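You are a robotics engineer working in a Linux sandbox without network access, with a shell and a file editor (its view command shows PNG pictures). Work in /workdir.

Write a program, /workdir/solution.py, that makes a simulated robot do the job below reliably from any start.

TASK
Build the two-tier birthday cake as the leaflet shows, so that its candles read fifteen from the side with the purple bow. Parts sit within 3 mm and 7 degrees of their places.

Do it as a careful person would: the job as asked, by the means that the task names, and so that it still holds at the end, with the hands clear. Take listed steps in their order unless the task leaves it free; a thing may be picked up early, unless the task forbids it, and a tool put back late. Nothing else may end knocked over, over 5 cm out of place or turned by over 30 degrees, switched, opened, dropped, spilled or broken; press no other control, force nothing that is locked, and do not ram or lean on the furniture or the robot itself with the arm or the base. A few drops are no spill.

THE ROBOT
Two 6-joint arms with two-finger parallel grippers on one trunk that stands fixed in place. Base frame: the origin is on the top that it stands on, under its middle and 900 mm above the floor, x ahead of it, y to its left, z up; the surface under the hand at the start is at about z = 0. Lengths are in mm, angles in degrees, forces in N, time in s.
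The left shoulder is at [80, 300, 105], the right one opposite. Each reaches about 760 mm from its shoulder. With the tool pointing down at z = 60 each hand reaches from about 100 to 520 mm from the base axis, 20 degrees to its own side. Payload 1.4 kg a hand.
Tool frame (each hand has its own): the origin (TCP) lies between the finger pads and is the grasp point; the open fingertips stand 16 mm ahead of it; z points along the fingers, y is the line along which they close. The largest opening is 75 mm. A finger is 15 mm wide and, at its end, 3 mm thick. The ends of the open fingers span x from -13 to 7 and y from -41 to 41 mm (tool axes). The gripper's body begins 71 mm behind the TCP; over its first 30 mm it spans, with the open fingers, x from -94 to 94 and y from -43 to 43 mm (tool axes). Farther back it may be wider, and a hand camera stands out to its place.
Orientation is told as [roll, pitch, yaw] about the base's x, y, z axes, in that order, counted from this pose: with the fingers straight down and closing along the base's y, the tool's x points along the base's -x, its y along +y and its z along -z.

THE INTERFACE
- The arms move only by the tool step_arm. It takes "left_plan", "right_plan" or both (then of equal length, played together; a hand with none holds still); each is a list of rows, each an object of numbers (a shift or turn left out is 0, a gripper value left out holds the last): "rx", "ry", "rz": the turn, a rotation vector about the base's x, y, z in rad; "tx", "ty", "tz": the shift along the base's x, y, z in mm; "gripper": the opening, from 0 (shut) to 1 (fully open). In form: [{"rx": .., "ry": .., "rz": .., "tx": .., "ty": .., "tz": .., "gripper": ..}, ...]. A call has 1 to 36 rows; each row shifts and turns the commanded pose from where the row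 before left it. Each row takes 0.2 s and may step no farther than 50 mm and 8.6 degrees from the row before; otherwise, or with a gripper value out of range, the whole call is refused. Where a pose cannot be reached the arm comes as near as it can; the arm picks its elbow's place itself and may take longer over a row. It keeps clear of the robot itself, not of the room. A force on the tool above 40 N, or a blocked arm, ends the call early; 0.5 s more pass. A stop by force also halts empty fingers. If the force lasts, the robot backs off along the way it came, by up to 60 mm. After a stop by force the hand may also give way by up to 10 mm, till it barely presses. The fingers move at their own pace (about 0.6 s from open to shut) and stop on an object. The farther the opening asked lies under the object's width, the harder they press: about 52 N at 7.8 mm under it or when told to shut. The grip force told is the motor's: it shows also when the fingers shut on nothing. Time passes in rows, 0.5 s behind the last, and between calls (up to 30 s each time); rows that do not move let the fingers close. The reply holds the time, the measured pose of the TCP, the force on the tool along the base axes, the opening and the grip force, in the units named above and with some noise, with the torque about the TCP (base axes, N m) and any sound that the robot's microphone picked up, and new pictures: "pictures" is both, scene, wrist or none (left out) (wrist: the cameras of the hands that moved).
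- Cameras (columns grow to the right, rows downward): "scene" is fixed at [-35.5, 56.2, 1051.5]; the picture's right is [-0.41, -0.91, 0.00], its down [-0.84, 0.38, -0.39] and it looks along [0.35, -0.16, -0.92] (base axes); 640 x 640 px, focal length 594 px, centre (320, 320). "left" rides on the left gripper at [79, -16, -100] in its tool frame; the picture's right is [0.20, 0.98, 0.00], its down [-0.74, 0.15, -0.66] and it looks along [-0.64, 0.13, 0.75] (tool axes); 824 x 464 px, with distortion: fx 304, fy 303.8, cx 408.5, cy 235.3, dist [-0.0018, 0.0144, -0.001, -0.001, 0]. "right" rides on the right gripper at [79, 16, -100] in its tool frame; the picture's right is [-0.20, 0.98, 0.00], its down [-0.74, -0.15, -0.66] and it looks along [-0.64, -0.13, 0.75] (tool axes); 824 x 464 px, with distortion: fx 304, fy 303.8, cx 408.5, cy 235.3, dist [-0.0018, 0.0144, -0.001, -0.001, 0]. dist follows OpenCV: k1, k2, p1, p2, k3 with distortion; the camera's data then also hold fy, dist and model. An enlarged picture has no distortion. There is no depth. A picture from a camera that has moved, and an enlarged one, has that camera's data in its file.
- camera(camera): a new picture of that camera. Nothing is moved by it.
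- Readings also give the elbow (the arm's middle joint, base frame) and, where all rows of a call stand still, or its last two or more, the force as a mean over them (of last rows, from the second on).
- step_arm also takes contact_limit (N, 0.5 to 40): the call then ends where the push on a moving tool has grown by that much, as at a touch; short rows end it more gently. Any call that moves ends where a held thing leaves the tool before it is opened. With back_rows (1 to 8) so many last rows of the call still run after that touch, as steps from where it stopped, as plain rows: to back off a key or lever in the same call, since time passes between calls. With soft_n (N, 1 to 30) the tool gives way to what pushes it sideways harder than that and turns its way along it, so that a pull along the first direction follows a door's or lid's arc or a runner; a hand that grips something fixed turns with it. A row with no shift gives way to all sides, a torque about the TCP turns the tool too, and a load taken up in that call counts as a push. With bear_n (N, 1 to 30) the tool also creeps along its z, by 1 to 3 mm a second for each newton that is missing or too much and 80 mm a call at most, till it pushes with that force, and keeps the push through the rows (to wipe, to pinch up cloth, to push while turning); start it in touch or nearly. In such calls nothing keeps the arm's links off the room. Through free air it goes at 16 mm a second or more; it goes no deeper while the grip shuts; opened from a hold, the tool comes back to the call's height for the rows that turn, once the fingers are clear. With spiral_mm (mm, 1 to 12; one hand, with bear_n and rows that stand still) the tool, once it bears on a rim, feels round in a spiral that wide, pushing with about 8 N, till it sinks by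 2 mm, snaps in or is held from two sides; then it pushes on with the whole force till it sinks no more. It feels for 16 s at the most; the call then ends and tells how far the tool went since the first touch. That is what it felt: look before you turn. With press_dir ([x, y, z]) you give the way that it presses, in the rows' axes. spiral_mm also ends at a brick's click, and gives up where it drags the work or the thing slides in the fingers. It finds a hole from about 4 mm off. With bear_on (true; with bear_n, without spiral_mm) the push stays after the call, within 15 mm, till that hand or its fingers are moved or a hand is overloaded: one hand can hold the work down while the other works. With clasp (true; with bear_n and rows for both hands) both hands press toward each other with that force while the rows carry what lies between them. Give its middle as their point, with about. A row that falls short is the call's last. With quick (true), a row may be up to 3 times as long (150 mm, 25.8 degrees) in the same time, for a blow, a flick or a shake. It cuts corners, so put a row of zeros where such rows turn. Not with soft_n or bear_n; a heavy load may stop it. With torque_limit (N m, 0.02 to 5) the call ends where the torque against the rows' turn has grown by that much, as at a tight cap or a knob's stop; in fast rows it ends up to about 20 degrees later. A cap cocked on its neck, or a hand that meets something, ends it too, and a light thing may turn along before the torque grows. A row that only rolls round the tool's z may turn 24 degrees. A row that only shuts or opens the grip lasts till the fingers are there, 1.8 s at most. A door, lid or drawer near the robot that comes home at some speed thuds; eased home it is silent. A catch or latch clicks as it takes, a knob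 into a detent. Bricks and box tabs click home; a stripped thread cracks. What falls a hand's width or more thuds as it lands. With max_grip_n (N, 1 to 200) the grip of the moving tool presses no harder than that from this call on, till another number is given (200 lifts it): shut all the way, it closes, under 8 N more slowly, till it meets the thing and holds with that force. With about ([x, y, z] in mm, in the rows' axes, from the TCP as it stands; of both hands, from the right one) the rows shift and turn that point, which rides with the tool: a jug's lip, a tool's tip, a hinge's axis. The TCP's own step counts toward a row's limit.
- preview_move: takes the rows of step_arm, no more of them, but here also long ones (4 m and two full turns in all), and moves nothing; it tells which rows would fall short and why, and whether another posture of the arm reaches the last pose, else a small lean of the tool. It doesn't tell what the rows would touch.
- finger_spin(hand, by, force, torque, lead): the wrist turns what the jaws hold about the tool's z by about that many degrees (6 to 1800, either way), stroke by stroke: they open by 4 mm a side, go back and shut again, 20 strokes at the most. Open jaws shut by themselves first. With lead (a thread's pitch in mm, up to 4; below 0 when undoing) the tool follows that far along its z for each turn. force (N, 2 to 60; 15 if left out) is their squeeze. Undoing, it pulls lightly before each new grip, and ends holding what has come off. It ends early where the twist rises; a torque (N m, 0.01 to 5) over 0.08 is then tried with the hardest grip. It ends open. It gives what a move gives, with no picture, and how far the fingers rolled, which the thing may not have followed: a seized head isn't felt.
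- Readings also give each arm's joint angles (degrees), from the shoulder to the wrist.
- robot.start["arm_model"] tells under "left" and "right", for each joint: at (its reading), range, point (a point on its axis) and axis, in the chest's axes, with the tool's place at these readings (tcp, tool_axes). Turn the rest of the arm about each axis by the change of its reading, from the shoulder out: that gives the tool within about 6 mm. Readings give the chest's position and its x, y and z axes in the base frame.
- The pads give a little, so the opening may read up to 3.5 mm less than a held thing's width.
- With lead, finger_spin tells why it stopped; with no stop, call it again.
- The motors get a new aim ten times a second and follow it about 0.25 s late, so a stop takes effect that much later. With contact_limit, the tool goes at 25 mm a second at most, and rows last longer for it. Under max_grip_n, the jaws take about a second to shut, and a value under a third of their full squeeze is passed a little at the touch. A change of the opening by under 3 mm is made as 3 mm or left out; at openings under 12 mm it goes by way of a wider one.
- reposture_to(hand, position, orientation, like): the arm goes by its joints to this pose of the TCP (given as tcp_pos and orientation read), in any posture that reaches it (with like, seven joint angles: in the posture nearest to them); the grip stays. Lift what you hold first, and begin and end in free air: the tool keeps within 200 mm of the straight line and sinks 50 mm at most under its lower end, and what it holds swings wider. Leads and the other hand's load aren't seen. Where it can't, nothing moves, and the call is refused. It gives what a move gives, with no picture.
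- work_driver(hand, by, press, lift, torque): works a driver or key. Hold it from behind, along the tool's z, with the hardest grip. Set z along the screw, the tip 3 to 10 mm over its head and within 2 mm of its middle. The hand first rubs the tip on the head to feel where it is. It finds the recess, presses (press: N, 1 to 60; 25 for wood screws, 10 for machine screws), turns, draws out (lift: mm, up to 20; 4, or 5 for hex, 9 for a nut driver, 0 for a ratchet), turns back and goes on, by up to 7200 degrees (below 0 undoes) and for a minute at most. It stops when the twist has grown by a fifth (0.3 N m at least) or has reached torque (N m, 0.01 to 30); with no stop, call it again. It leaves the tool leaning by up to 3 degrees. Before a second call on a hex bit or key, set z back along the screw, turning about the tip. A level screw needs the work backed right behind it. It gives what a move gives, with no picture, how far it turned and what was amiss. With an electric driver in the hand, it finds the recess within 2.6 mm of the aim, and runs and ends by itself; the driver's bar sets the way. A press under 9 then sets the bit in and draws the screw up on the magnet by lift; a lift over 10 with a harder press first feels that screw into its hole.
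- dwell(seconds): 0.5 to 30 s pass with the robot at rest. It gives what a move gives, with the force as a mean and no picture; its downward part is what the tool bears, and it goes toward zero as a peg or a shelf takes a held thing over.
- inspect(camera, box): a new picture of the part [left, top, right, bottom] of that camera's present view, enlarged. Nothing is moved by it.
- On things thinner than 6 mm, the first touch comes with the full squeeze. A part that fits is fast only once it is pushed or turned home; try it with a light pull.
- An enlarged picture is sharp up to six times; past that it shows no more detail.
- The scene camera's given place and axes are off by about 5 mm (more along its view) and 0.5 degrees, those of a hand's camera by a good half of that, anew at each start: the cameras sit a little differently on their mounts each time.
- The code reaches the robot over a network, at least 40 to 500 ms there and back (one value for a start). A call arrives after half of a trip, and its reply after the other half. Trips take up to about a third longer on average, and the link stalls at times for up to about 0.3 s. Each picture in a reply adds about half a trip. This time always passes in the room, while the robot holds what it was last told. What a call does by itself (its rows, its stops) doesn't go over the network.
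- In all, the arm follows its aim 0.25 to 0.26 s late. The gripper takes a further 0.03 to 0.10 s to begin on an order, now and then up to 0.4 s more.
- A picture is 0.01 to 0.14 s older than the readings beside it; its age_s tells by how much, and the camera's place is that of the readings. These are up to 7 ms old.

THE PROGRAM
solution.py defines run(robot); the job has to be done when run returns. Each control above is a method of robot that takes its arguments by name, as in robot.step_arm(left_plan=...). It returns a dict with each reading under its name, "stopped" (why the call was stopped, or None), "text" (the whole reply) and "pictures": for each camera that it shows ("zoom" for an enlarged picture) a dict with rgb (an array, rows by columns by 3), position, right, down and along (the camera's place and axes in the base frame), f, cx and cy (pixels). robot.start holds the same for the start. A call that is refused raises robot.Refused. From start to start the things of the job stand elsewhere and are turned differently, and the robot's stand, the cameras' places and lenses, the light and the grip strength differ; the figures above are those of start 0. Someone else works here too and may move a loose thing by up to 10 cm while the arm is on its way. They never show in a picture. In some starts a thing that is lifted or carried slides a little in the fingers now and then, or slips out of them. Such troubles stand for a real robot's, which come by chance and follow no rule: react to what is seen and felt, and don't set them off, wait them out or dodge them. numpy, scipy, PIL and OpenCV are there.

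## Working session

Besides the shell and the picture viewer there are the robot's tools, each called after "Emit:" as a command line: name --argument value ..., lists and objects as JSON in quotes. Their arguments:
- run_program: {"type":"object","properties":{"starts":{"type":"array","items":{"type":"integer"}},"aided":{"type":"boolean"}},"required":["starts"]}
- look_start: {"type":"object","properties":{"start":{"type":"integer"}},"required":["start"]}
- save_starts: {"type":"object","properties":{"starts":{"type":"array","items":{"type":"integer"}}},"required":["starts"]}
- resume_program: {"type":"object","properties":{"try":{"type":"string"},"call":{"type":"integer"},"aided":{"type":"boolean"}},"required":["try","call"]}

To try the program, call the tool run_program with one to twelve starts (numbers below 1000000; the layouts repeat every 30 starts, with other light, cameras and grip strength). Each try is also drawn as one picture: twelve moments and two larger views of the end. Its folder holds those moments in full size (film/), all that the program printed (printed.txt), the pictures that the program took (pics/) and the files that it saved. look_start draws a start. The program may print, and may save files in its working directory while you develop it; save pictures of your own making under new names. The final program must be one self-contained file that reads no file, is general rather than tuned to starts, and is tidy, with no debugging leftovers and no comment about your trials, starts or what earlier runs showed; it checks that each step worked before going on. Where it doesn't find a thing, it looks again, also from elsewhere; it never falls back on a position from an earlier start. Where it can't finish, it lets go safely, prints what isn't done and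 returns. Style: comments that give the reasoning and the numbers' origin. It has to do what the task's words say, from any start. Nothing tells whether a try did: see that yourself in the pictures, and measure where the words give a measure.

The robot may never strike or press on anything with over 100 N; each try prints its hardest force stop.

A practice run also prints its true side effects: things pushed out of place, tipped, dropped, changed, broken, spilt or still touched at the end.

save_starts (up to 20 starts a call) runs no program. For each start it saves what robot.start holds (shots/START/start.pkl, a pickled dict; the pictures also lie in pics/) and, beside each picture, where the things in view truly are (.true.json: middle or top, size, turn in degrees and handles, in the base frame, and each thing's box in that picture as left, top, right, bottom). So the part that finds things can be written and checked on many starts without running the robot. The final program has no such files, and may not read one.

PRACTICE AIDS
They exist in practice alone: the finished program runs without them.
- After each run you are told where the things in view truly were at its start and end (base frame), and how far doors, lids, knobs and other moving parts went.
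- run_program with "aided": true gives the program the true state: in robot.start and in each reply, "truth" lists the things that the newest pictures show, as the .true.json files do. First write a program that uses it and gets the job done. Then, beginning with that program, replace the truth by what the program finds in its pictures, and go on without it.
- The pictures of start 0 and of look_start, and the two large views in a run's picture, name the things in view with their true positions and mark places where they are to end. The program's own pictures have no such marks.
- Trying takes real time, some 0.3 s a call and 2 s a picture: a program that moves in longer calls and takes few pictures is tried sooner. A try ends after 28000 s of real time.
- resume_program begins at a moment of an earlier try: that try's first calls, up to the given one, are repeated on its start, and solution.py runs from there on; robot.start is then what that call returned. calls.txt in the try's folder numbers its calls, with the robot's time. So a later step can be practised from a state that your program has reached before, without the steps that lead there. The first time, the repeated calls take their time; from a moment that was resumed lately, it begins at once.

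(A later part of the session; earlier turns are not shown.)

View /workdir/tmp/m0.png

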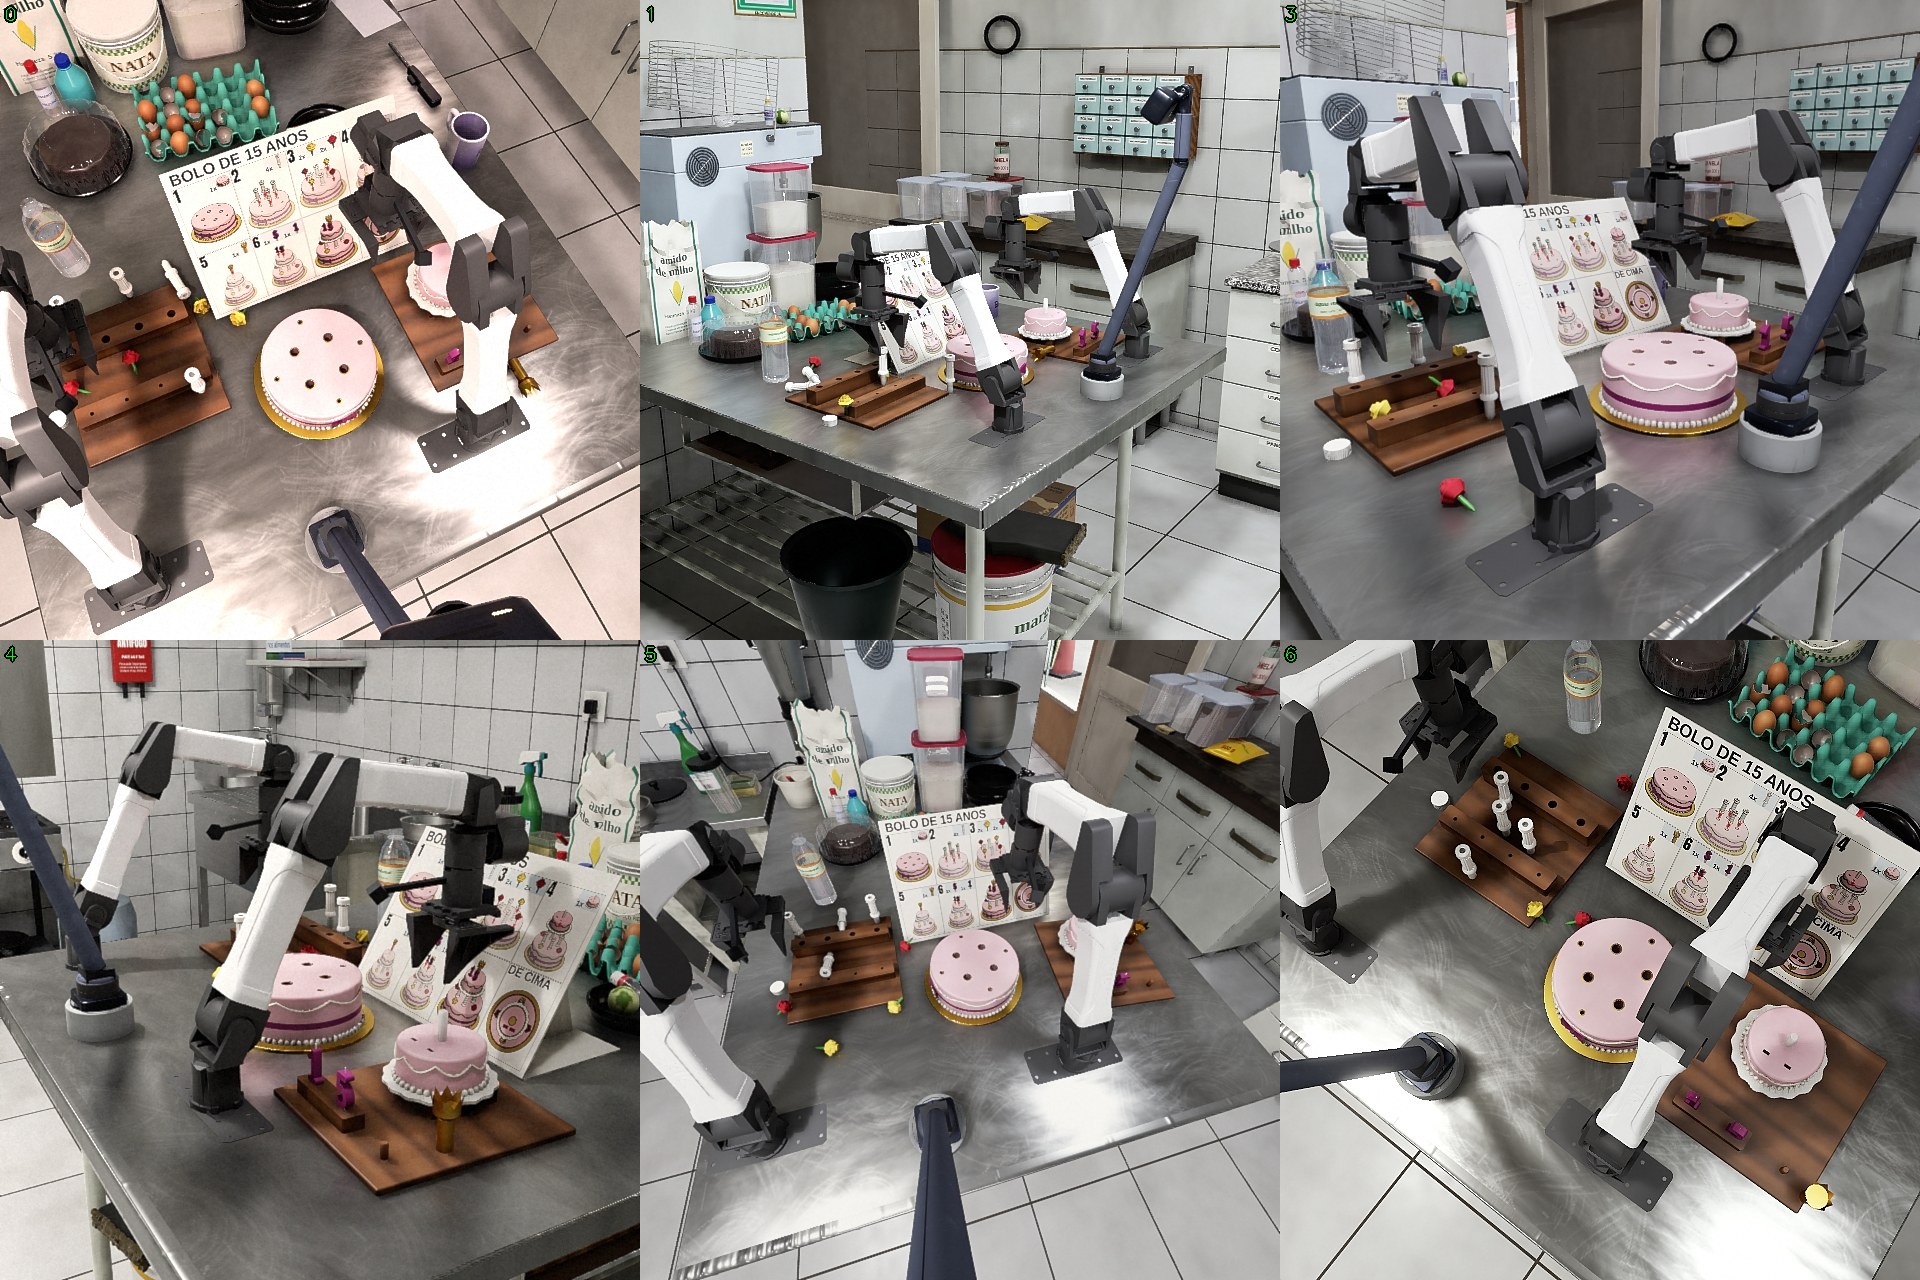

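View /workdir/tmp/m1.png

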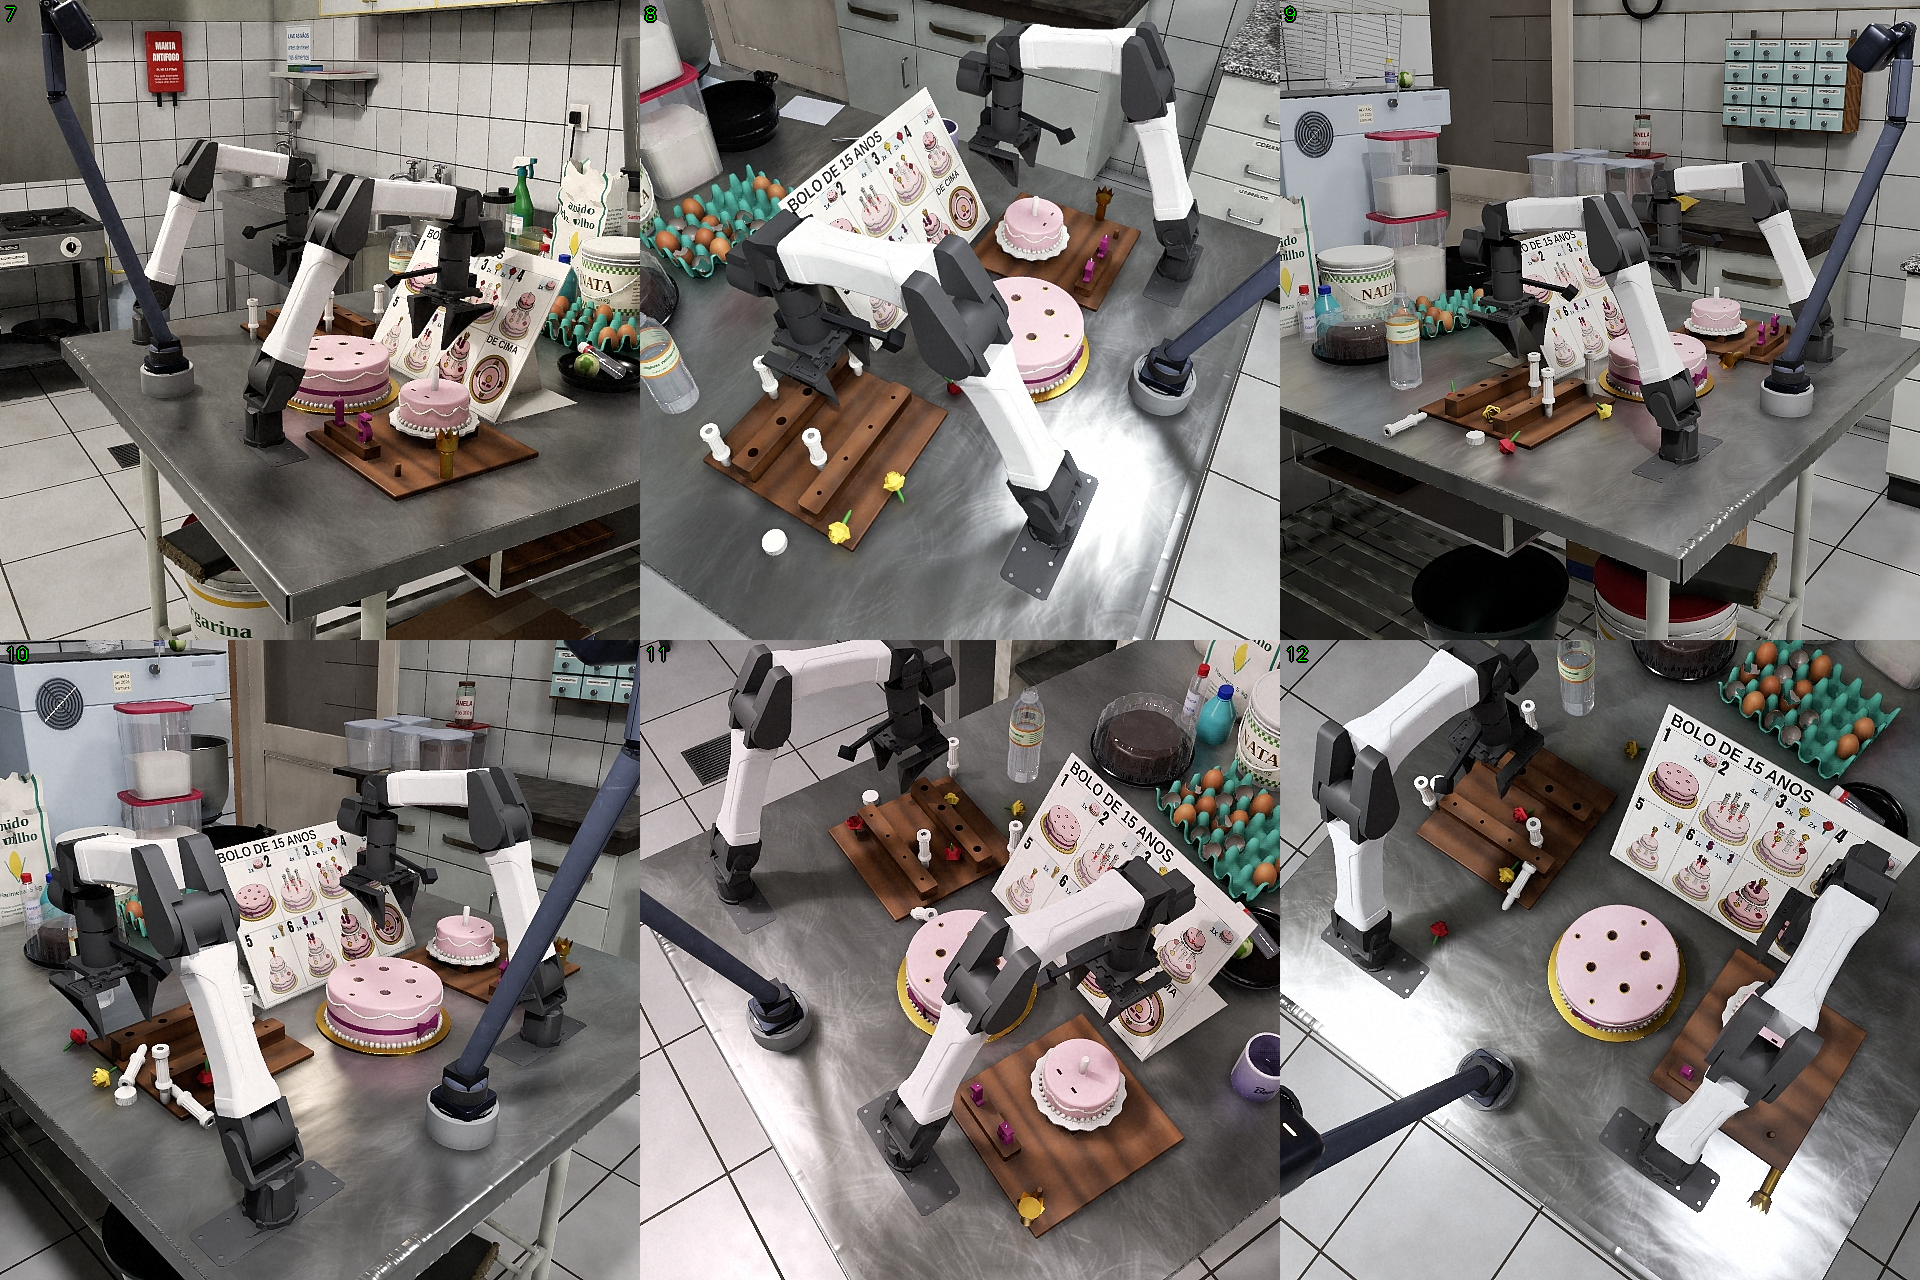

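View /workdir/tmp/m2.png

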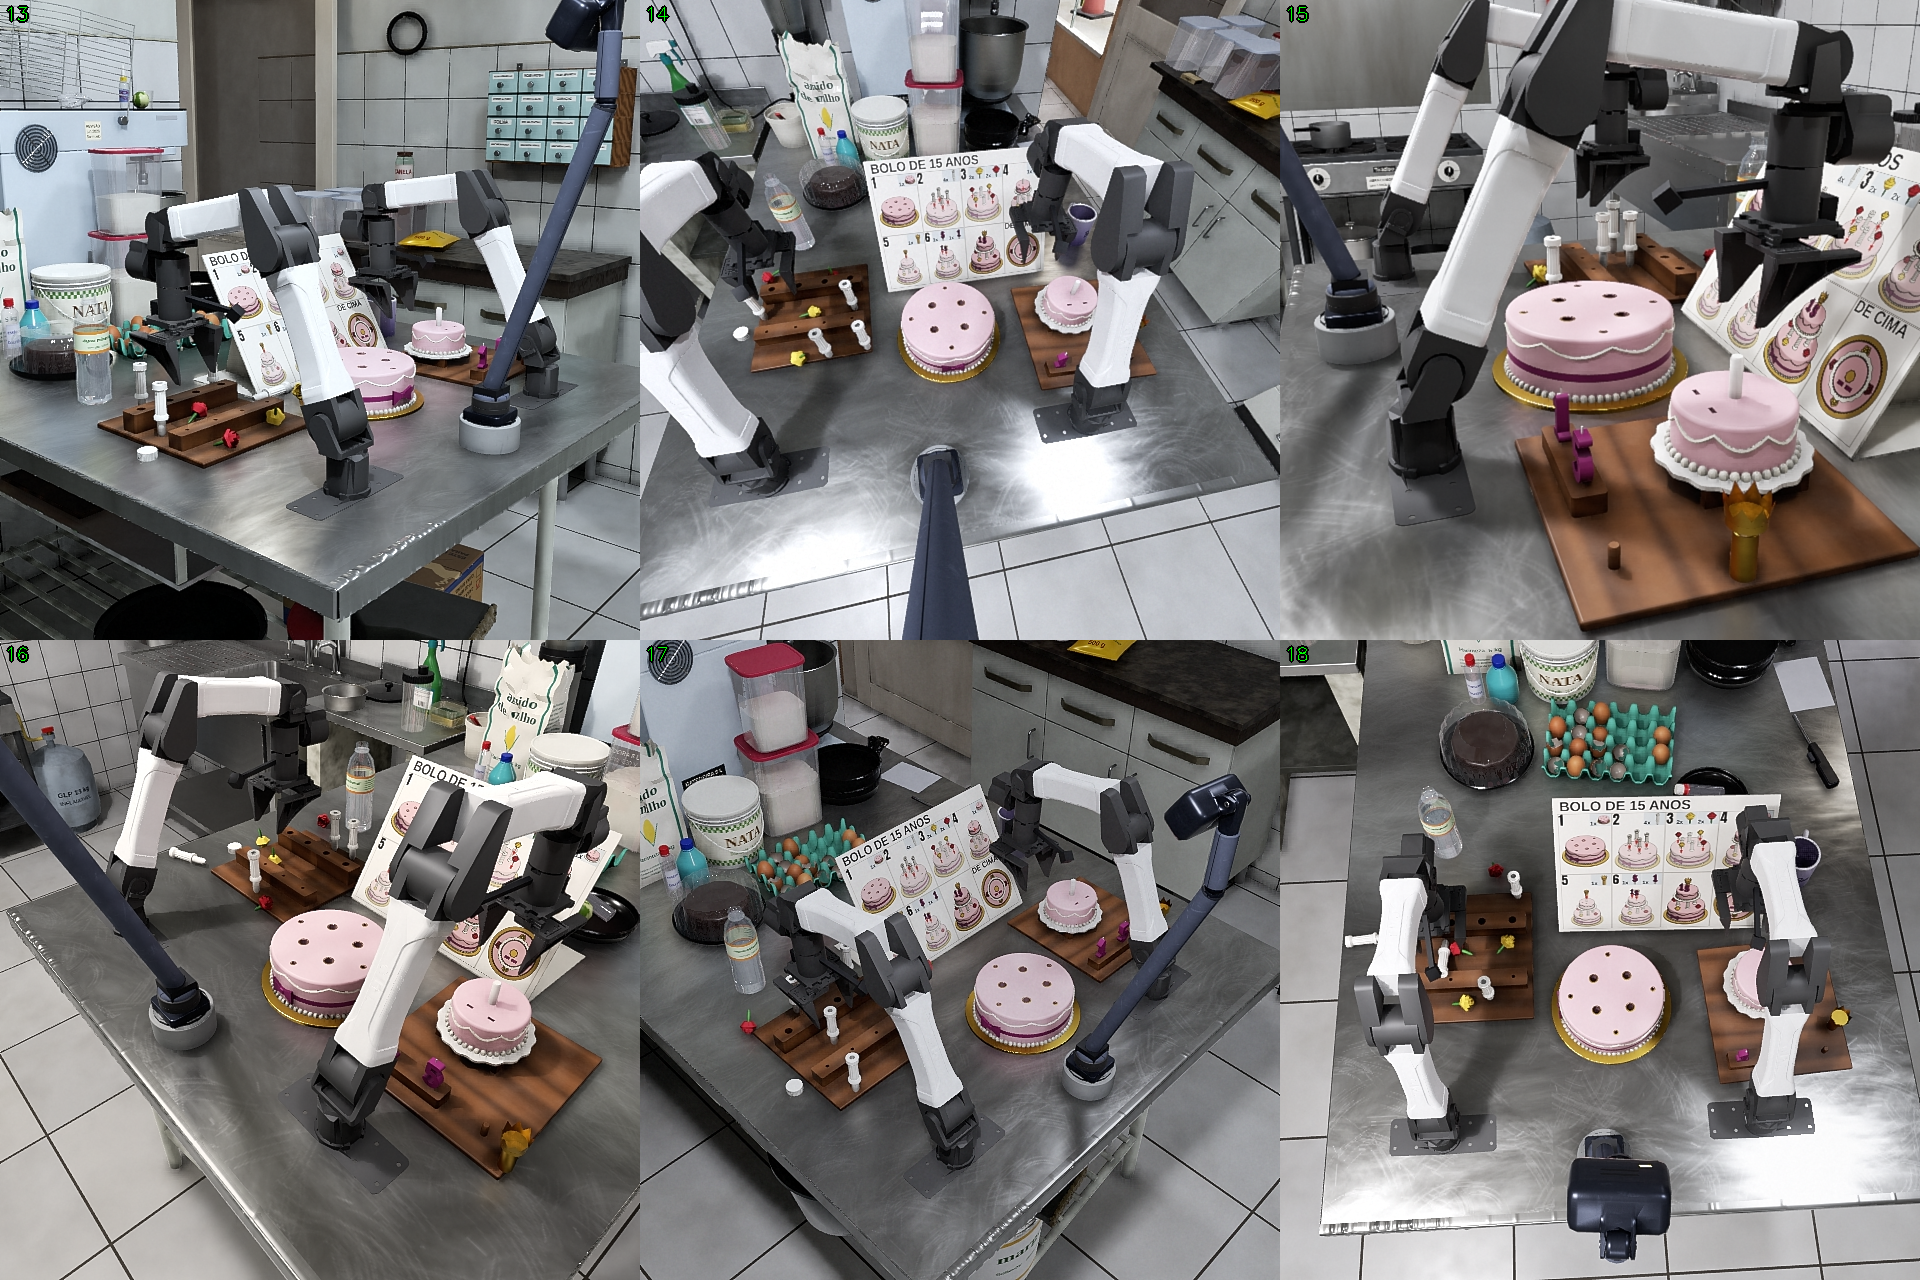

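```bash
cd /workdir; cat > tr.py <<'E'
import json,glob,pickle
def truth(s):
    out={}
    for f in sorted(glob.glob(f'/workdir/shots/{s}/pics/*.true.json')):
        for t in json.load(open(f))['things']:
            out[(t['name'],tuple(t['centre']))]=t
    return list(out.values())
S=[0,1,32]+list(range(3,30))
E
python3 -c "
from tr import *
import collections
by=collections.defaultdict(list)
for s in S:
    for t in truth(s): by[t['name']].append((s,t))
for n,l in by.items():
    print(n,len(l),l[0][1]['size'], {k for s,t in l for k in t})
    print('   ',' '.join(f\"{s}:({t['centre'][0]:.0f},{t['centre'][1]:.0f},{t['centre'][2]:.0f}|{t['yaw']:.0f},{t['tilt']})\" for s,t in (l if any(w in n for w in ['cake','rose','candle','crown','board','leaflet','cap']) else l[:4])))
"
```

```text
large pink cake 30 [240.0, 240.0, 80.0] {'foot_top_z', 'tilt', 'yaw', 'box', 'name', 'centre', 'size'}
    0:(272,-93,40|-89,0) 1:(291,61,40|-93,0) 32:(291,67,40|-93,0) 3:(203,-19,40|0,0) 4:(275,-122,40|-94,0) 5:(293,-148,40|-171,0) 6:(276,-161,40|-97,0) 7:(274,-170,40|88,0) 8:(240,28,40|-93,0) 9:(276,32,40|-87,0) 10:(283,-143,40|-91,0) 11:(303,-101,40|-89,0) 12:(274,-68,40|-88,0) 13:(303,-39,40|-95,0) 14:(300,-61,40|-93,0) 15:(273,-147,40|175,0) 16:(252,-66,40|-91,0) 17:(213,-51,40|-178,0) 18:(298,-30,40|-178,0) 19:(305,-159,40|-85,0) 20:(272,-149,40|95,0) 21:(267,-27,40|-96,0) 22:(255,-159,40|-93,0) 23:(223,-29,40|-97,0) 24:(250,-147,40|-88,0) 25:(283,-154,40|-88,0) 26:(213,5,40|-88,0) 27:(259,-166,40|-94,0) 28:(276,-125,40|-88,0) 29:(231,-54,40|81,0)
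white cake pillar 117 [24.0, 24.0, 94.0] {'foot_top_z', 'tilt', 'yaw', 'box', 'name', 'centre', 'size'}
    0:(551,284,57|-131,0) 0:(569,174,47|-32,0) 0:(561,84,18|-80,84) 0:(329,113,57|-135,0) 1:(602,355,12|-116,90) 1:(552,425,20|95,100) 1:(285,214,47|-101,0) 1:(427,289,57|25,0) 32:(281,465,57|78,0) 32:(430,311,57|127,0) 32:(487,495,47|133,0) 32:(542,298,57|41,0) 3:(510,334,57|-137,0) 3:(521,230,57|122,0) 3:(319,224,57|-110,0) 4:(549,18,47|-17,0) 4:(567,273,47|-157,0) 4:(301,135,57|-146,0) 4:(519,143,57|17,0) 5:(536,62,57|28,0) 5:(521,260,57|57,0) 5:(558,155,20|-75,100) 5:(409,189,33|-93,67) 6:(394,110,57|-23,0) 6:(441,200,57|151,0) 6:(396,167,57|-106,0) 6:(296,162,57|-159,0) 7:(425,123,57|72,0) 7:(552,114,57|-10,0) 7:(267,186,47|-145,0) 7:(546,27,57|-54,0) 8:(521,455,57|125,0) 8:(393,392,57|83,0) 8:(541,327,57|-66,0) 8:(449,222,57|-178,0) 9:(519,498,12|1,90) 9:(329,321,57|160,0) 9:(325,198,57|-78,0) 9:(403,272,57|147,0) 10:(322,282,57|-163,0) 10:(426,272,21|6,97) 10:(284,265,20|-46,100) 10:(388,78,57|-44,0) 11:(556,328,47|131,0) 11:(525,74,57|17,0) 11:(302,39,42|-12,44) 11:(376,148,57|-16,0) 12:(569,334,47|116,0) 12:(339,393,47|-161,0) 12:(296,162,27|94,63) 12:(384,183,57|28,0) 13:(419,352,57|78,0) 13:(438,70,12|0,90) 13:(535,303,57|27,0) 13:(514,150,57|-30,0) 14:(291,124,57|169,0) 14:(286,207,57|107,0) 14:(414,363,57|-92,0) 14:(408,153,57|-106,0) 15:(440,277,57|-9,0) 15:(443,193,57|-110,0) 15:(398,200,57|-25,0) 15:(284,82,57|12,0) 16:(309,227,57|27,0) 16:(551,193,57|-117,0) 16:(276,440,12|-160,90) 16:(549,250,57|171,0) 17:(541,144,57|-11,0) 17:(414,288,57|-179,0) 17:(291,336,57|-76,0) 17:(538,286,57|-5,0) 18:(409,302,33|84,67) 18:(465,459,12|-175,90) 18:(546,153,57|-2,0) 18:(325,211,57|-138,0) 19:(305,147,57|144,0) 19:(552,245,57|23,0) 19:(420,142,57|139,0) 19:(305,211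,57|171,0) 20:(387,-37,12|36,90) 20:(530,209,57|-13,0) 20:(296,197,57|-142,0) 20:(412,179,57|-130,0) 21:(270,383,47|133,0) 21:(302,223,57|43,0) 21:(411,279,33|-98,67) 21:(317,160,57|179,0) 22:(292,194,57|-9,0) 22:(466,335,12|-179,90) 22:(303,248,57|-179,0) 22:(307,70,57|73,0) 23:(431,169,57|-49,0) 23:(535,349,57|57,0) 23:(396,295,57|-110,0) 23:(528,66,15|-2,90) 24:(440,245,57|-3,0) 24:(554,225,57|-92,0) 24:(418,62,57|47,0) 24:(510,83,57|-146,0) 25:(479,294,47|-73,0) 25:(519,52,57|-127,0) 25:(313,215,57|155,0) 25:(567,146,47|-133,0) 26:(416,383,57|-2,0) 26:(568,242,47|75,0) 26:(520,198,57|-162,0) 27:(285,158,57|-171,0) 27:(539,16,47|172,0) 27:(312,246,57|88,0) 27:(392,119,57|151,0) 28:(512,172,57|56,0) 28:(299,182,57|124,0) 28:(612,140,12|91,90) 29:(538,326,57|75,0) 29:(430,174,57|-131,0) 29:(270,125,47|25,0) 29:(326,294,57|-33,0)
red rose pick 58 [32.0, 32.0, 48.0] {'foot_top_z', 'tilt', 'yaw', 'box', 'name', 'centre', 'size'}
    0:(416,313,21|-92,65) 0:(426,209,21|84,65) 1:(667,291,11|-38,65) 1:(520,175,14|21,65) 32:(157,327,22|-138,137) 32:(407,377,21|-144,65) 3:(175,356,11|-67,65) 3:(427,241,32|178,137) 4:(390,45,34|-98,10) 4:(418,231,21|125,65) 5:(315,292,17|-162,48) 5:(431,-8,22|18,137) 6:(614,60,11|-56,65) 6:(336,-36,11|-20,65) 7:(615,109,15|-141,90) 7:(437,182,34|-163,180) 8:(523,180,11|-164,65) 8:(301,168,22|142,137) 9:(300,460,22|-106,137) 9:(516,380,35|37,160) 10:(571,302,11|61,65) 10:(317,210,34|175,180) 11:(308,289,34|151,0) 11:(430,138,35|178,167) 12:(420,239,21|84,65) 12:(149,227,11|-73,65) 13:(436,261,21|-176,65) 13:(301,316,21|-59,65) 14:(543,362,25|41,90) 14:(515,207,34|21,180) 15:(597,180,11|57,65) 16:(284,173,17|27,48) 16:(626,372,11|112,65) 17:(451,-4,11|40,65) 17:(576,379,22|21,138) 18:(424,267,25|-26,90) 18:(617,202,11|-67,65) 19:(601,65,22|-129,137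) 19:(394,93,34|85,180) 20:(502,3,22|-87,137) 20:(210,20,22|-146,137) 21:(419,341,32|123,137) 21:(547,261,32|25,137) 22:(285,23,17|121,48) 22:(399,74,32|92,137) 23:(612,329,11|-79,65) 23:(534,175,32|156,137) 24:(534,98,32|134,137) 25:(635,159,11|-19,65) 25:(435,164,25|42,90) 26:(658,396,11|-92,65) 26:(299,342,34|10,180) 27:(403,205,21|75,65) 27:(262,26,25|74,169) 28:(398,214,32|96,137) 28:(409,126,32|25,137) 29:(431,252,32|160,137) 29:(345,-7,15|153,90)
yellow rose pick 56 [32.0, 32.0, 48.0] {'foot_top_z', 'tilt', 'yaw', 'box', 'name', 'centre', 'size'}
    0:(492,58,11|77,65) 0:(438,-5,11|163,65) 1:(438,268,32|166,137) 1:(364,479,36|100,4) 32:(182,232,22|-95,137) 32:(514,370,34|-43,180) 3:(558,143,17|-28,48) 3:(406,334,21|126,65) 4:(235,77,15|-30,90) 4:(564,130,17|87,48) 5:(262,41,22|24,137) 5:(199,197,15|-11,90) 6:(547,269,21|164,65) 6:(307,24,17|-38,48) 7:(420,4,22|13,137) 8:(277,366,17|-128,48) 8:(308,452,25|8,90) 9:(255,254,22|64,137) 9:(406,393,21|57,65) 10:(439,315,15|-160,90) 11:(498,246,21|28,65) 11:(603,179,11|-178,65) 12:(656,152,11|60,65) 12:(314,190,25|87,90) 13:(310,191,32|60,137) 13:(389,36,17|157,65) 14:(400,255,25|-167,90) 14:(280,262,32|-32,137) 15:(276,164,17|-120,48) 16:(441,385,25|-44,168) 16:(399,284,34|-132,180) 17:(429,67,22|128,137) 18:(313,265,21|-63,65) 18:(433,181,21|33,65) 19:(310,-1,15|27,90) 19:(304,104,21|-10,65) 20:(229,66,11|-175,65) 20:(434,45,25|63,90) 21:(551,156,32|4,137) 21:(407,203,21|-90,65) 22:(271,114,17|30,47) 22:(516,165,32|44,137) 23:(328,232,34|-92,0) 23:(293,296,21|7,65) 24:(157,164,15|-159,90) 24:(448,73,32|-79,137) 25:(407,49,21|72,65) 25:(432,275,25|-102,90) 26:(410,365,32|-27,137) 26:(316,368,21|26,65) 27:(522,121,32|40,137) 27:(582,394,11|171,65) 28:(531,338,11|-179,65) 28:(639,88,15|139,90) 29:(682,149,11|29,65) 29:(271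,198,17|-104,48)
small pink cake 30 [148.0, 148.0, 102.0] {'foot_top_z', 'tilt', 'yaw', 'box', 'name', 'centre', 'size'}
    0:(335,-387,73|-91,0) 1:(316,-252,73|-86,0) 32:(317,-202,73|-84,0) 3:(333,-321,73|-89,0) 4:(311,-436,73|-92,0) 5:(325,-463,73|-95,0) 6:(338,-425,73|-90,0) 7:(312,-430,73|-88,0) 8:(338,-225,73|-90,0) 9:(317,-294,73|-87,0) 10:(335,-439,73|-90,0) 11:(332,-368,73|-91,0) 12:(338,-325,73|-90,0) 13:(335,-349,73|-88,0) 14:(311,-348,73|-92,0) 15:(330,-415,73|-91,0) 16:(335,-330,73|-88,0) 17:(333,-347,73|-91,0) 18:(320,-327,73|-86,0) 19:(337,-479,73|-89,0) 20:(332,-411,73|-88,0) 21:(325,-313,73|-86,0) 22:(338,-425,73|-90,0) 23:(321,-324,73|-87,0) 24:(322,-441,73|-83,0) 25:(335,-412,73|-92,0) 26:(326,-308,73|-86,0) 27:(335,-424,73|-92,0) 28:(339,-407,73|-90,0) 29:(335,-342,73|-90,0)
purple one candle 26 [23.0, 12.0, 64.0] {'foot_top_z', 'tilt', 'yaw', 'box', 'name', 'centre', 'size'}
    0:(191,-321,44|-91,0) 1:(167,-199,44|-86,0) 32:(166,-153,44|-84,0) 3:(186,-259,44|-89,0) 4:(169,-366,44|-92,0) 6:(193,-361,44|-90,0) 7:(165,-370,44|-88,0) 8:(193,-161,44|-90,0) 9:(168,-235,44|-87,0) 10:(190,-373,44|-90,0) 11:(188,-302,44|-91,0) 12:(193,-261,44|-90,0) 13:(187,-291,44|-88,0) 14:(168,-279,44|-92,0) 15:(186,-348,44|-91,0) 17:(189,-279,44|-91,0) 18:(171,-272,44|-86,0) 20:(184,-353,44|-88,0) 21:(176,-258,44|-86,0) 23:(172,-268,44|-87,0) 24:(171,-395,44|-83,0) 25:(192,-343,44|-92,0) 26:(176,-255,44|-86,0) 27:(192,-356,44|-92,0) 28:(194,-342,44|-90,0) 29:(190,-278,44|-90,0)
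gold crown topper 28 [38.0, 38.0, 70.0] {'foot_top_z', 'tilt', 'yaw', 'box', 'name', 'centre', 'size'}
    0:(114,-428,14|-47,83) 1:(239,-127,19|-6,92) 32:(127,-101,35|34,0) 4:(233,-549,45|-25,0) 5:(303,-581,45|60,0) 6:(181,-572,45|11,0) 7:(231,-571,45|-40,0) 8:(245,-369,45|30,0) 9:(194,-154,14|-179,83) 10:(163,-526,45|-157,0) 11:(149,-486,45|4,0) 12:(118,-464,14|-97,83) 14:(222,-467,45|-147,0) 15:(273,-551,45|150,0) 16:(176,-483,45|173,0) 17:(169,-475,45|92,0) 18:(231,-460,45|40,0) 19:(117,-471,14|84,83) 20:(118,-560,14|2,83) 21:(207,-176,14|159,83) 22:(168,-565,45|146,0) 23:(179,-397,45|-17,0) 24:(337,-319,20|12,92) 25:(187,-605,14|155,83) 26:(272,-199,20|-169,92) 27:(128,-514,19|84,92) 28:(209,-540,45|22,0) 29:(310,-470,45|-12,0)
water bottle cap 29 [32.0, 32.0, 14.0] {'foot_top_z', 'tilt', 'yaw', 'box', 'name', 'centre', 'size'}
    0:(382,362,7|-90,0) 32:(382,512,7|-90,0) 3:(382,412,7|-90,0) 4:(382,312,7|-90,0) 5:(382,312,7|-90,0) 6:(382,312,7|-90,0) 7:(382,312,7|-90,0) 8:(382,512,7|-90,0) 9:(382,462,7|-90,0) 10:(381,315,7|-87,0) 11:(382,362,7|-90,0) 12:(382,412,7|-90,0) 13:(382,412,7|-90,0) 14:(382,412,7|-90,0) 15:(382,312,7|-90,0) 16:(382,412,7|-90,0) 17:(382,412,7|-90,0) 18:(382,412,7|-90,0) 19:(382,312,7|-90,0) 20:(382,312,7|-90,0) 21:(382,412,7|-90,0) 22:(382,312,7|-90,0) 23:(382,412,7|-90,0) 24:(382,312,7|-90,0) 25:(382,312,7|-90,0) 26:(382,462,7|-90,0) 27:(382,312,7|-90,0) 28:(382,312,7|-90,0) 29:(382,412,7|-90,0)
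dark trimmings board 29 [260.0, 280.0, 44.0] {'foot_top_z', 'tilt', 'yaw', 'box', 'name', 'centre', 'size'}
    0:(418,205,22|-90,0) 1:(418,355,22|-90,0) 3:(418,255,22|-90,0) 4:(418,155,22|-90,0) 5:(418,155,22|-90,0) 6:(418,155,22|-90,0) 7:(418,155,22|-90,0) 8:(421,340,22|-90,0) 9:(418,305,22|-90,0) 10:(418,155,22|-90,0) 11:(407,202,22|-91,0) 12:(418,255,22|-90,0) 13:(418,255,22|-90,0) 14:(419,249,22|-88,0) 15:(418,155,22|-90,0) 16:(426,239,22|-90,0) 17:(418,255,22|-90,0) 18:(418,255,22|-90,0) 19:(418,155,22|-90,0) 20:(418,155,22|-90,0) 21:(418,255,22|-90,0) 22:(418,155,22|-90,0) 23:(418,255,22|-90,0) 24:(418,155,22|-90,0) 25:(418,155,22|-90,0) 26:(418,305,22|-90,0) 27:(418,155,22|-90,0) 28:(418,155,22|-90,0) 29:(418,255,22|-90,0)
leaflet 22 [420.0, 193.0, 265.0] {'foot_top_z', 'tilt', 'yaw', 'box', 'name', 'centre', 'size'}
    0:(548,-170,133|-90,0) 3:(554,-113,133|-91,0) 4:(530,-239,133|-89,0) 5:(547,-210,133|-89,0) 6:(548,-220,133|-90,0) 7:(526,-237,133|-90,0) 10:(548,-220,133|-90,0) 12:(551,-138,133|-89,0) 13:(548,-120,133|-90,0) 14:(553,-138,133|-89,0) 15:(548,-220,133|-90,0) 16:(548,-120,133|-90,0) 17:(555,-114,133|-91,0) 18:(554,-144,133|-92,0) 19:(548,-220,133|-90,0) 20:(558,-237,133|-90,0) 22:(557,-207,133|-90,0) 24:(555,-214,133|-92,0) 25:(548,-220,133|-90,0) 26:(553,-77,133|-91,0) 27:(549,-226,133|-91,0) 28:(555,-256,133|-90,0)
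dark tier board 26 [260.0, 280.0, 30.0] {'foot_top_z', 'tilt', 'yaw', 'box', 'name', 'centre', 'size'}
    0:(290,-407,15|-91,0) 1:(273,-276,15|-86,0) 32:(274,-226,15|-84,0) 3:(288,-342,15|-89,0) 5:(279,-479,15|-95,0) 7:(267,-451,15|-88,0) 8:(293,-245,15|-90,0) 9:(272,-315,15|-87,0) 10:(290,-458,15|-90,0) 11:(286,-388,15|-91,0) 12:(293,-345,15|-90,0) 13:(290,-371,15|-88,0) 14:(265,-366,15|-92,0) 15:(285,-434,15|-91,0) 16:(290,-352,15|-88,0) 17:(287,-366,15|-91,0) 18:(276,-350,15|-86,0) 19:(292,-499,15|-89,0) 20:(288,-433,15|-88,0) 21:(282,-336,15|-86,0) 22:(293,-445,15|-90,0) 23:(277,-347,15|-87,0) 24:(280,-466,15|-83,0) 26:(282,-331,15|-86,0) 28:(294,-427,15|-90,0) 29:(290,-363,15|-90,0)
purple five candle 22 [23.0, 12.0, 64.0] {'foot_top_z', 'tilt', 'yaw', 'box', 'name', 'centre', 'size'}
    1:(172,-273,44|-86,0) 32:(173,-227,44|-84,0) 3:(188,-334,44|-89,0) 4:(166,-441,44|-92,0) 5:(180,-460,44|-95,0) 6:(193,-435,44|-90,0) 7:(167,-445,44|-88,0) 8:(193,-235,44|-90,0) 9:(171,-310,44|-87,0) 11:(187,-376,44|-91,0) 13:(190,-366,44|-88,0) 15:(185,-423,44|-91,0) 16:(190,-347,44|-88,0) 17:(187,-354,44|-91,0) 21:(181,-333,44|-86,0) 22:(193,-435,44|-90,0) 23:(176,-343,44|-87,0) 24:(180,-469,44|-83,0) 25:(190,-418,44|-92,0) 27:(190,-431,44|-92,0) 28:(194,-417,44|-90,0) 29:(190,-353,44|-90,0)
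purple mug 3 [115.0, 76.0, 91.0] {'foot_top_z', 'tilt', 'yaw', 'handles', 'box', 'name', 'centre', 'size'}
    1:(612,-367,46|-25,0) 32:(616,-341,46|-20,0) 26:(624,-406,46|-18,0)
water bottle 4 [65.0, 63.0, 212.0] {'foot_top_z', 'tilt', 'yaw', 'box', 'name', 'centre', 'size'}
    3:(678,304,106|-98,0) 10:(678,204,106|-98,0) 15:(678,204,106|-98,0) 19:(678,204,106|-98,0)
```

```bash
cd /workdir; cat > solution.py <<'E'
import os, sys, numpy as np, time
def run(robot):
    print(os.getcwd(), os.listdir('.'), sys.argv, os.cpu_count(), [m for m in dir(robot) if not m.startswith('_')])
    r=robot.step_arm(left_plan=[dict(ty=10,tz=20,tx=-15)]*6,right_plan=[dict(ty=-35,tz=20,tx=-15)]*6,pictures='both')
    print(r['text'])
    print(r.get('truth'))
    for b in ([220,140,420,340],[225,150,325,250],[305,140,405,240],[235,210,335,310],[310,200,410,300],[340,205,410,275],[260,280,380,400],[380,260,500,380]):
        r=robot.inspect(camera='scene',box=b)
    print({k:(v if k!='rgb' else v.shape) for k,v in r['pictures']['zoom'].items()})
    print(r['text'])
    r=robot.inspect(camera='left',box=[300,100,500,300])
    print({k:(v if k!='rgb' else v.shape) for k,v in r['pictures']['zoom'].items()})
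    r=robot.inspect(camera='left',box=[200,100,600,300])
    print({k:(v if k!='rgb' else v.shape) for k,v in r['pictures']['zoom'].items()})
    print(r.keys())
    r=robot.preview_move(left_plan=[dict(tx=400,ry=0.5)])
    print(r)
E
```

```text
(no output)
```

Emit:
run_program --starts '[14]' --aided true

```text
start 14: the program ran to its end; ended at 3 s after 12 calls; force stops 0; side effects: none; picture: runs/003_start14/film.png
truly, at the start (base frame, mm): large pink cake middle [300.0, -61.0, 40.0], turned -93.0 degrees; white cake pillar middle [291.0, 124.0, 57.0], turned 169.0 degrees; white cake pillar middle [286.0, 207.0, 57.0], turned 107.0 degrees; white cake pillar middle [414.0, 363.0, 57.0], turned -92.0 degrees; white cake pillar middle [408.0, 153.0, 57.0], turned -106.0 degrees; red rose pick middle [543.0, 362.0, 25.0], turned 41.0 degrees; red rose pick middle [515.0, 207.0, 34.0], turned 21.0 degrees; yellow rose pick middle [400.0, 255.0, 25.0], turned -167.0 degrees; yellow rose pick middle [280.0, 262.0, 32.0], turned -32.0 degrees; small pink cake middle [311.0, -348.0, 73.0], turned -92.0 degrees; purple one candle middle [168.0, -279.0, 44.0], turned -92.0 degrees; gold crown topper middle [222.0, -467.0, 45.0], turned -147.0 degrees; dark trimmings board middle [419.0, 249.0, 22.0], turned -88.0 degrees; water bottle cap middle [382.0, 412.0, 7.0], turned -90.0 degrees; dark tier board middle [265.0, -366.0, 15.0], turned -92.0 degrees; leaflet middle [553.0, -138.0, 133.0], turned -89.0 degrees
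truly, at the end (base frame, mm): large pink cake middle [300.0, -61.0, 40.0], turned -93.0 degrees; white cake pillar middle [291.0, 124.0, 57.0], turned 169.0 degrees; white cake pillar middle [286.0, 207.0, 57.0], turned 107.0 degrees; white cake pillar middle [414.0, 363.0, 57.0], turned -92.0 degrees; white cake pillar middle [408.0, 153.0, 57.0], turned -106.0 degrees; red rose pick middle [543.0, 362.0, 25.0], turned 41.0 degrees; red rose pick middle [515.0, 207.0, 34.0], turned 21.0 degrees; yellow rose pick middle [400.0, 255.0, 25.0], turned -167.0 degrees; yellow rose pick middle [280.0, 262.0, 32.0], turned -32.0 degrees; small pink cake middle [311.0, -348.0, 73.0], turned -92.0 degrees; purple one candle middle [168.0, -279.0, 44.0], turned -92.0 degrees; dark trimmings board middle [419.0, 249.0, 22.0], turned -88.0 degrees; water bottle cap middle [382.0, 412.0, 7.0], turned -90.0 degrees; dark tier board middle [265.0, -366.0, 15.0], turned -92.0 degrees; purple mug middle [594.0, -481.0, 46.0], turned -2.0 degrees; leaflet middle [553.0, -138.0, 133.0], turned -89.0 degrees
ow 1 (row 1: joint 4 at its end (1 is at the shoulder); short by 391.0 mm and 28.0 degrees; no clear posture reaches the last pose from here)', 'truth': [{'name': 'large pink cake', 'centre': [300.0, -61.0, 40.0], 'size': [240.0, 240.0, 80.0], 'yaw': -93.0, 'tilt': 0, 'foot_top_z': [0.0, 80.0]}, {'name': 'white cake pillar', 'centre': [291.0, 124.0, 57.0], 'size': [24.0, 24.0, 94.0], 'yaw': 169.0, 'tilt': 0, 'foot_top_z': [10.0, 104.0]}, {'name': 'white cake pillar', 'centre': [286.0, 207.0, 57.0], 'size': [24.0, 24.0, 94.0], 'yaw': 107.0, 'tilt': 0, 'foot_top_z': [10.0, 104.0]}, {'name': 'white cake pillar', 'centre': [414.0, 363.0, 57.0], 'size': [24.0, 24.0, 94.0], 'yaw': -92.0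, 'tilt': 0, 'foot_top_z': [10.0, 104.0]}, {'name': 'white cake pillar', 'centre': [408.0, 153.0, 57.0], 'size': [24.0, 24.0, 94.0], 'yaw': -106.0, 'tilt': 0, 'foot_top_z': [10.0, 104.0]}, {'name': 'red rose pick', 'centre': [543.0, 362.0, 25.0], 'size': [32.0, 32.0, 48.0], 'yaw': 41.0, 'tilt': 90, 'foot_top_z': [6.0, 45.0]}, {'name': 'red rose pick', 'centre': [515.0, 207.0, 34.0], 'size': [32.0, 32.0, 48.0], 'yaw': 21.0, 'tilt': 180, 'foot_top_z': [10.0, 58.0]}, {'name': 'yellow rose pick', 'centre': [400.0, 255.0, 25.0], 'size': [32.0, 32.0, 48.0], 'yaw': -167.0, 'tilt': 90, 'foot_top_z': [6.0, 45.0]}, {'name': 'yellow rose pick', 'centre': [280.0, 262.0, 32.0], 'size': [32.0, 32.0, 48.0], 'yaw': -32.0, 'tilt': 137, 'foot_top_z': [1.0, 62.0]}, {'name': 'small pink cake', 'centre': [311.0, -348.0, 73.0], 'size': [148.0, 148.0, 102.0], 'yaw': -92.0, 'tilt': 0, 'foot_top_z': [22.0, 124.0]}, {'name': 'purple one candle', 'centre': [168.0, -279.0, 44.0], 'size': [23.0, 12.0, 64.0], 'yaw': -92.0, 'tilt': 0, 'foot_top_z': [12.0, 76.0]}, {'name': 'dark trimmings board', 'centre': [419.0, 249.0, 22.0], 'size': [260.0, 280.0, 44.0], 'yaw': -88.0, 'tilt': 0, 'foot_top_z': [0.0, 44.0]}, {'name': 'water bottle cap', 'centre': [382.0, 412.0, 7.0], 'size': [32.0, 32.0, 14.0], 'yaw': -90.0, 'tilt': 0, 'foot_top_z': [0.0, 14.0]}, {'name': 'dark tier board', 'centre': [265.0, -366.0, 15.0], 'size': [260.0, 280.0, 30.0], 'yaw': -92.0, 'tilt': 0, 'foot_top_z': [0.0, 30.0]}, {'name': 'purple mug', 'centre': [594.0, -481.0, 46.0], 'size': [115.0, 76.0, 91.0], 'yaw': -2.0, 'tilt': 0, 'foot_top_z': [0.0, 91.0], 'handles': [[645.0, -483.0, 52.0]]}, {'name': 'leaflet', 'centre': [553.0, -138.0, 133.0], 'size': [420.0, 193.0, 265.0], 'yaw': -89.0, 'tilt': 0, 'foot_top_z': [0.0, 265.0]}], 'pictures':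 {}}
```

```bash
cd /workdir; ls -R runs; cut -c1-700 runs/003_start14/printed.txt; cat runs/003_start14/calls.txt
```

```text
runs:
003_start14

runs/003_start14:
calls.txt
film
film.png
pics
printed.txt
solution.py

runs/003_start14/film:
00_0s.png
01_0s.png
02_0s.png
03_1s.png
04_1s.png
05_1s.png
06_1s.png
07_1s.png
08_1s.png
09_3s.png
10_3s.png
11_3s.png

runs/003_start14/pics:
000_left.json
000_left.png
000_right.json
000_right.png
000_scene.json
000_scene.png
001_left.json
001_left.png
001_right.json
001_right.png
001_scene.json
001_scene.png
002_zoom.json
002_zoom.png
003_zoom.json
003_zoom.png
004_zoom.json
004_zoom.png
005_zoom.json
005_zoom.png
006_zoom.json
006_zoom.png
007_zoom.json
007_zoom.png
008_zoom.json
008_zoom.png
009_zoom.json
009_zoom.png
010_zoom.json
010_zoom.png
011_zoom.json
011_zoom.png
time: 1.1
left_tcp_pos: [369.1, 311.5, 153.3]
left_orientation: [-0.6, 0.3, 0.8]
left_force: [0.9, 0.0, -0.4]
left_torque: [-0.02, -0.13, 0.04]
left_gripper_width: 75.0
left_finger_force: 0.1
left_joint angles: [-2.2, 18.9, 0.0, 76.2, 85.3, 89.4, -1.5]
left_elbow: [165.0, 304.3, 355.1]
right_tcp_pos: [373.1, -355.6, 152.0]
right_orientation: [0.7, 1.0, -2.1]
right_force: [-1.0, -0.5, -0.9]
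right_torque: [0.07, -0.09, -0.05]
right_gripper_width: 75.0
right_finger_force: 0.0
right_joint angles: [-9.3, 21.6, 0.0, 72.7, 86.7, 89.5, -7.3]
right_elbow: [176.0, -319.0, 350.0]
right hand out of reach, approached as far as the arm can: row 2 (row 2: joint 4 at its end (1 is at the shoulder); short by 10.0 mm and 0.0 degrees)
left joints allow a turn about the tool's z of: [120.0, -120.0]
right joints allow a turn about the tool's z of: [130.0, -110.0]
chest position: [0.3, -0.0, 105.0]
chest axes: [[1.0, 0.0, 0.0001], [0.0, 1.0, 0.0], [-0.0001, 0.0, 1.0]]
head pan, tilt: [-10.0, 55.6]
[{'name': 'large pink cake', 'centre': [300.0, -61.0, 40.0], 'size': [240.0, 240.0, 80.0], 'yaw': -93.0, 'tilt': 0, 'foot_top_z': [0.0, 80.0]}, {'name': 'white cake pillar', 'centre': [291.0, 124.0, 57.0], 'size': [24.0, 24.0, 94.0], 'yaw': 169.0, 'tilt': 0, 'foot_top_z': [10.0, 104.0]}, {'name': 'white cake pillar', 'centre': [286.0, 207.0, 57.0], 'size': [24.0, 24.0, 94.0], 'yaw': 107.0, 'tilt': 0, 'foot_top_z': [10.0, 104.0]}, {'name': 'white cake pillar', 'centre': [414.0, 363.0, 57.0], 'size': [24.0, 24.0, 94.0], 'yaw': -92.0, 'tilt': 0, 'foot_top_z': [10.0, 104.0]}, {'name': 'white cake pillar', 'centre': [408.0, 153.0, 57.0], 'size': [24.0, 24.0, 94.0], 'yaw': -106.0, 'tilt': 0, 'foot
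{'position': array([-87.6, -12.8, 631. ]), 'right': array([-0.1738, -0.9848,  0.    ]), 'down': array([-0.8122,  0.1433, -0.5655]), 'along': array([ 0.5569, -0.0983, -0.8247]), 'f': 1671.2, 'cx': -320.0, 'cy': 320.0, 'age_s': 0.024, 'rgb': (640, 640, 3)}
5.33 times; it has an f, cx and cy of its own
{'position': array([291.5, 298.1, 252.9]), 'right': array([-0.2085,  0.978 , -0.0069]), 'down': array([0.7487, 0.1641, 0.6423]), 'along': array([ 0.6293,  0.1286, -0.7665]), 'f': 699.1, 'cx': 431.2, 'cy': 310.7, 'age_s': 0.026, 'rgb': (460, 824, 3)}
{'position': array([291.5, 298.1, 252.9]), 'right': array([-0.2085,  0.978 , -0.007 ]), 'down': array([0.7487, 0.1641, 0.6423]), 'along': array([ 0.6293,  0.1286, -0.7665]), 'f': 627.6, 'cx': 428.4, 'cy': 302.4, 'age_s': 0.039, 'rgb': (460, 824, 3)}
dict_keys(['stopped', 'text', '2.06 times; it has an f, cx and cy of its own', 'truth', 'pictures'])
{'stopped': None, 'text': 'left hand would fall short: row 1 (row 1: joint 4 at its end (1 is at the shoulder); short by 391.0 mm and 28.0 degrees; no clear posture reaches the last pose from here)', 'left hand would fall short': 'row 1 (row 1: joint 4 at its end (1 is at the shoulder); short by 391.0 mm and 28.0 degrees; no clear posture reaches the last pose from here)', 'truth': [{'name': 'large pink cake', 'centre': [300.0, -61.0, 40.0], 'size': [240.0, 240.0, 80.0], 'yaw': -93.0, 'tilt': 0, 'foot_top_z': [0.0, 80.0]}, {'name': 'white cake pillar', 'centre': [291.0, 124.0, 57.0], 'size': [24.0, 24.0, 94.0], 'yaw': 169.0, 'tilt': 0, 'foot_top_z': [10.0, 104.0]}, {'name': 'white cake pilla
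1 1.1 s step_arm
2 1.4 s inspect
3 1.6 s inspect
4 1.8 s inspect
5 1.9 s inspect
6 2.1 s inspect
7 2.3 s inspect
8 2.5 s inspect
9 2.7 s inspect
10 2.9 s inspect
11 3.0 s inspect
12 3.2 s preview_move
```

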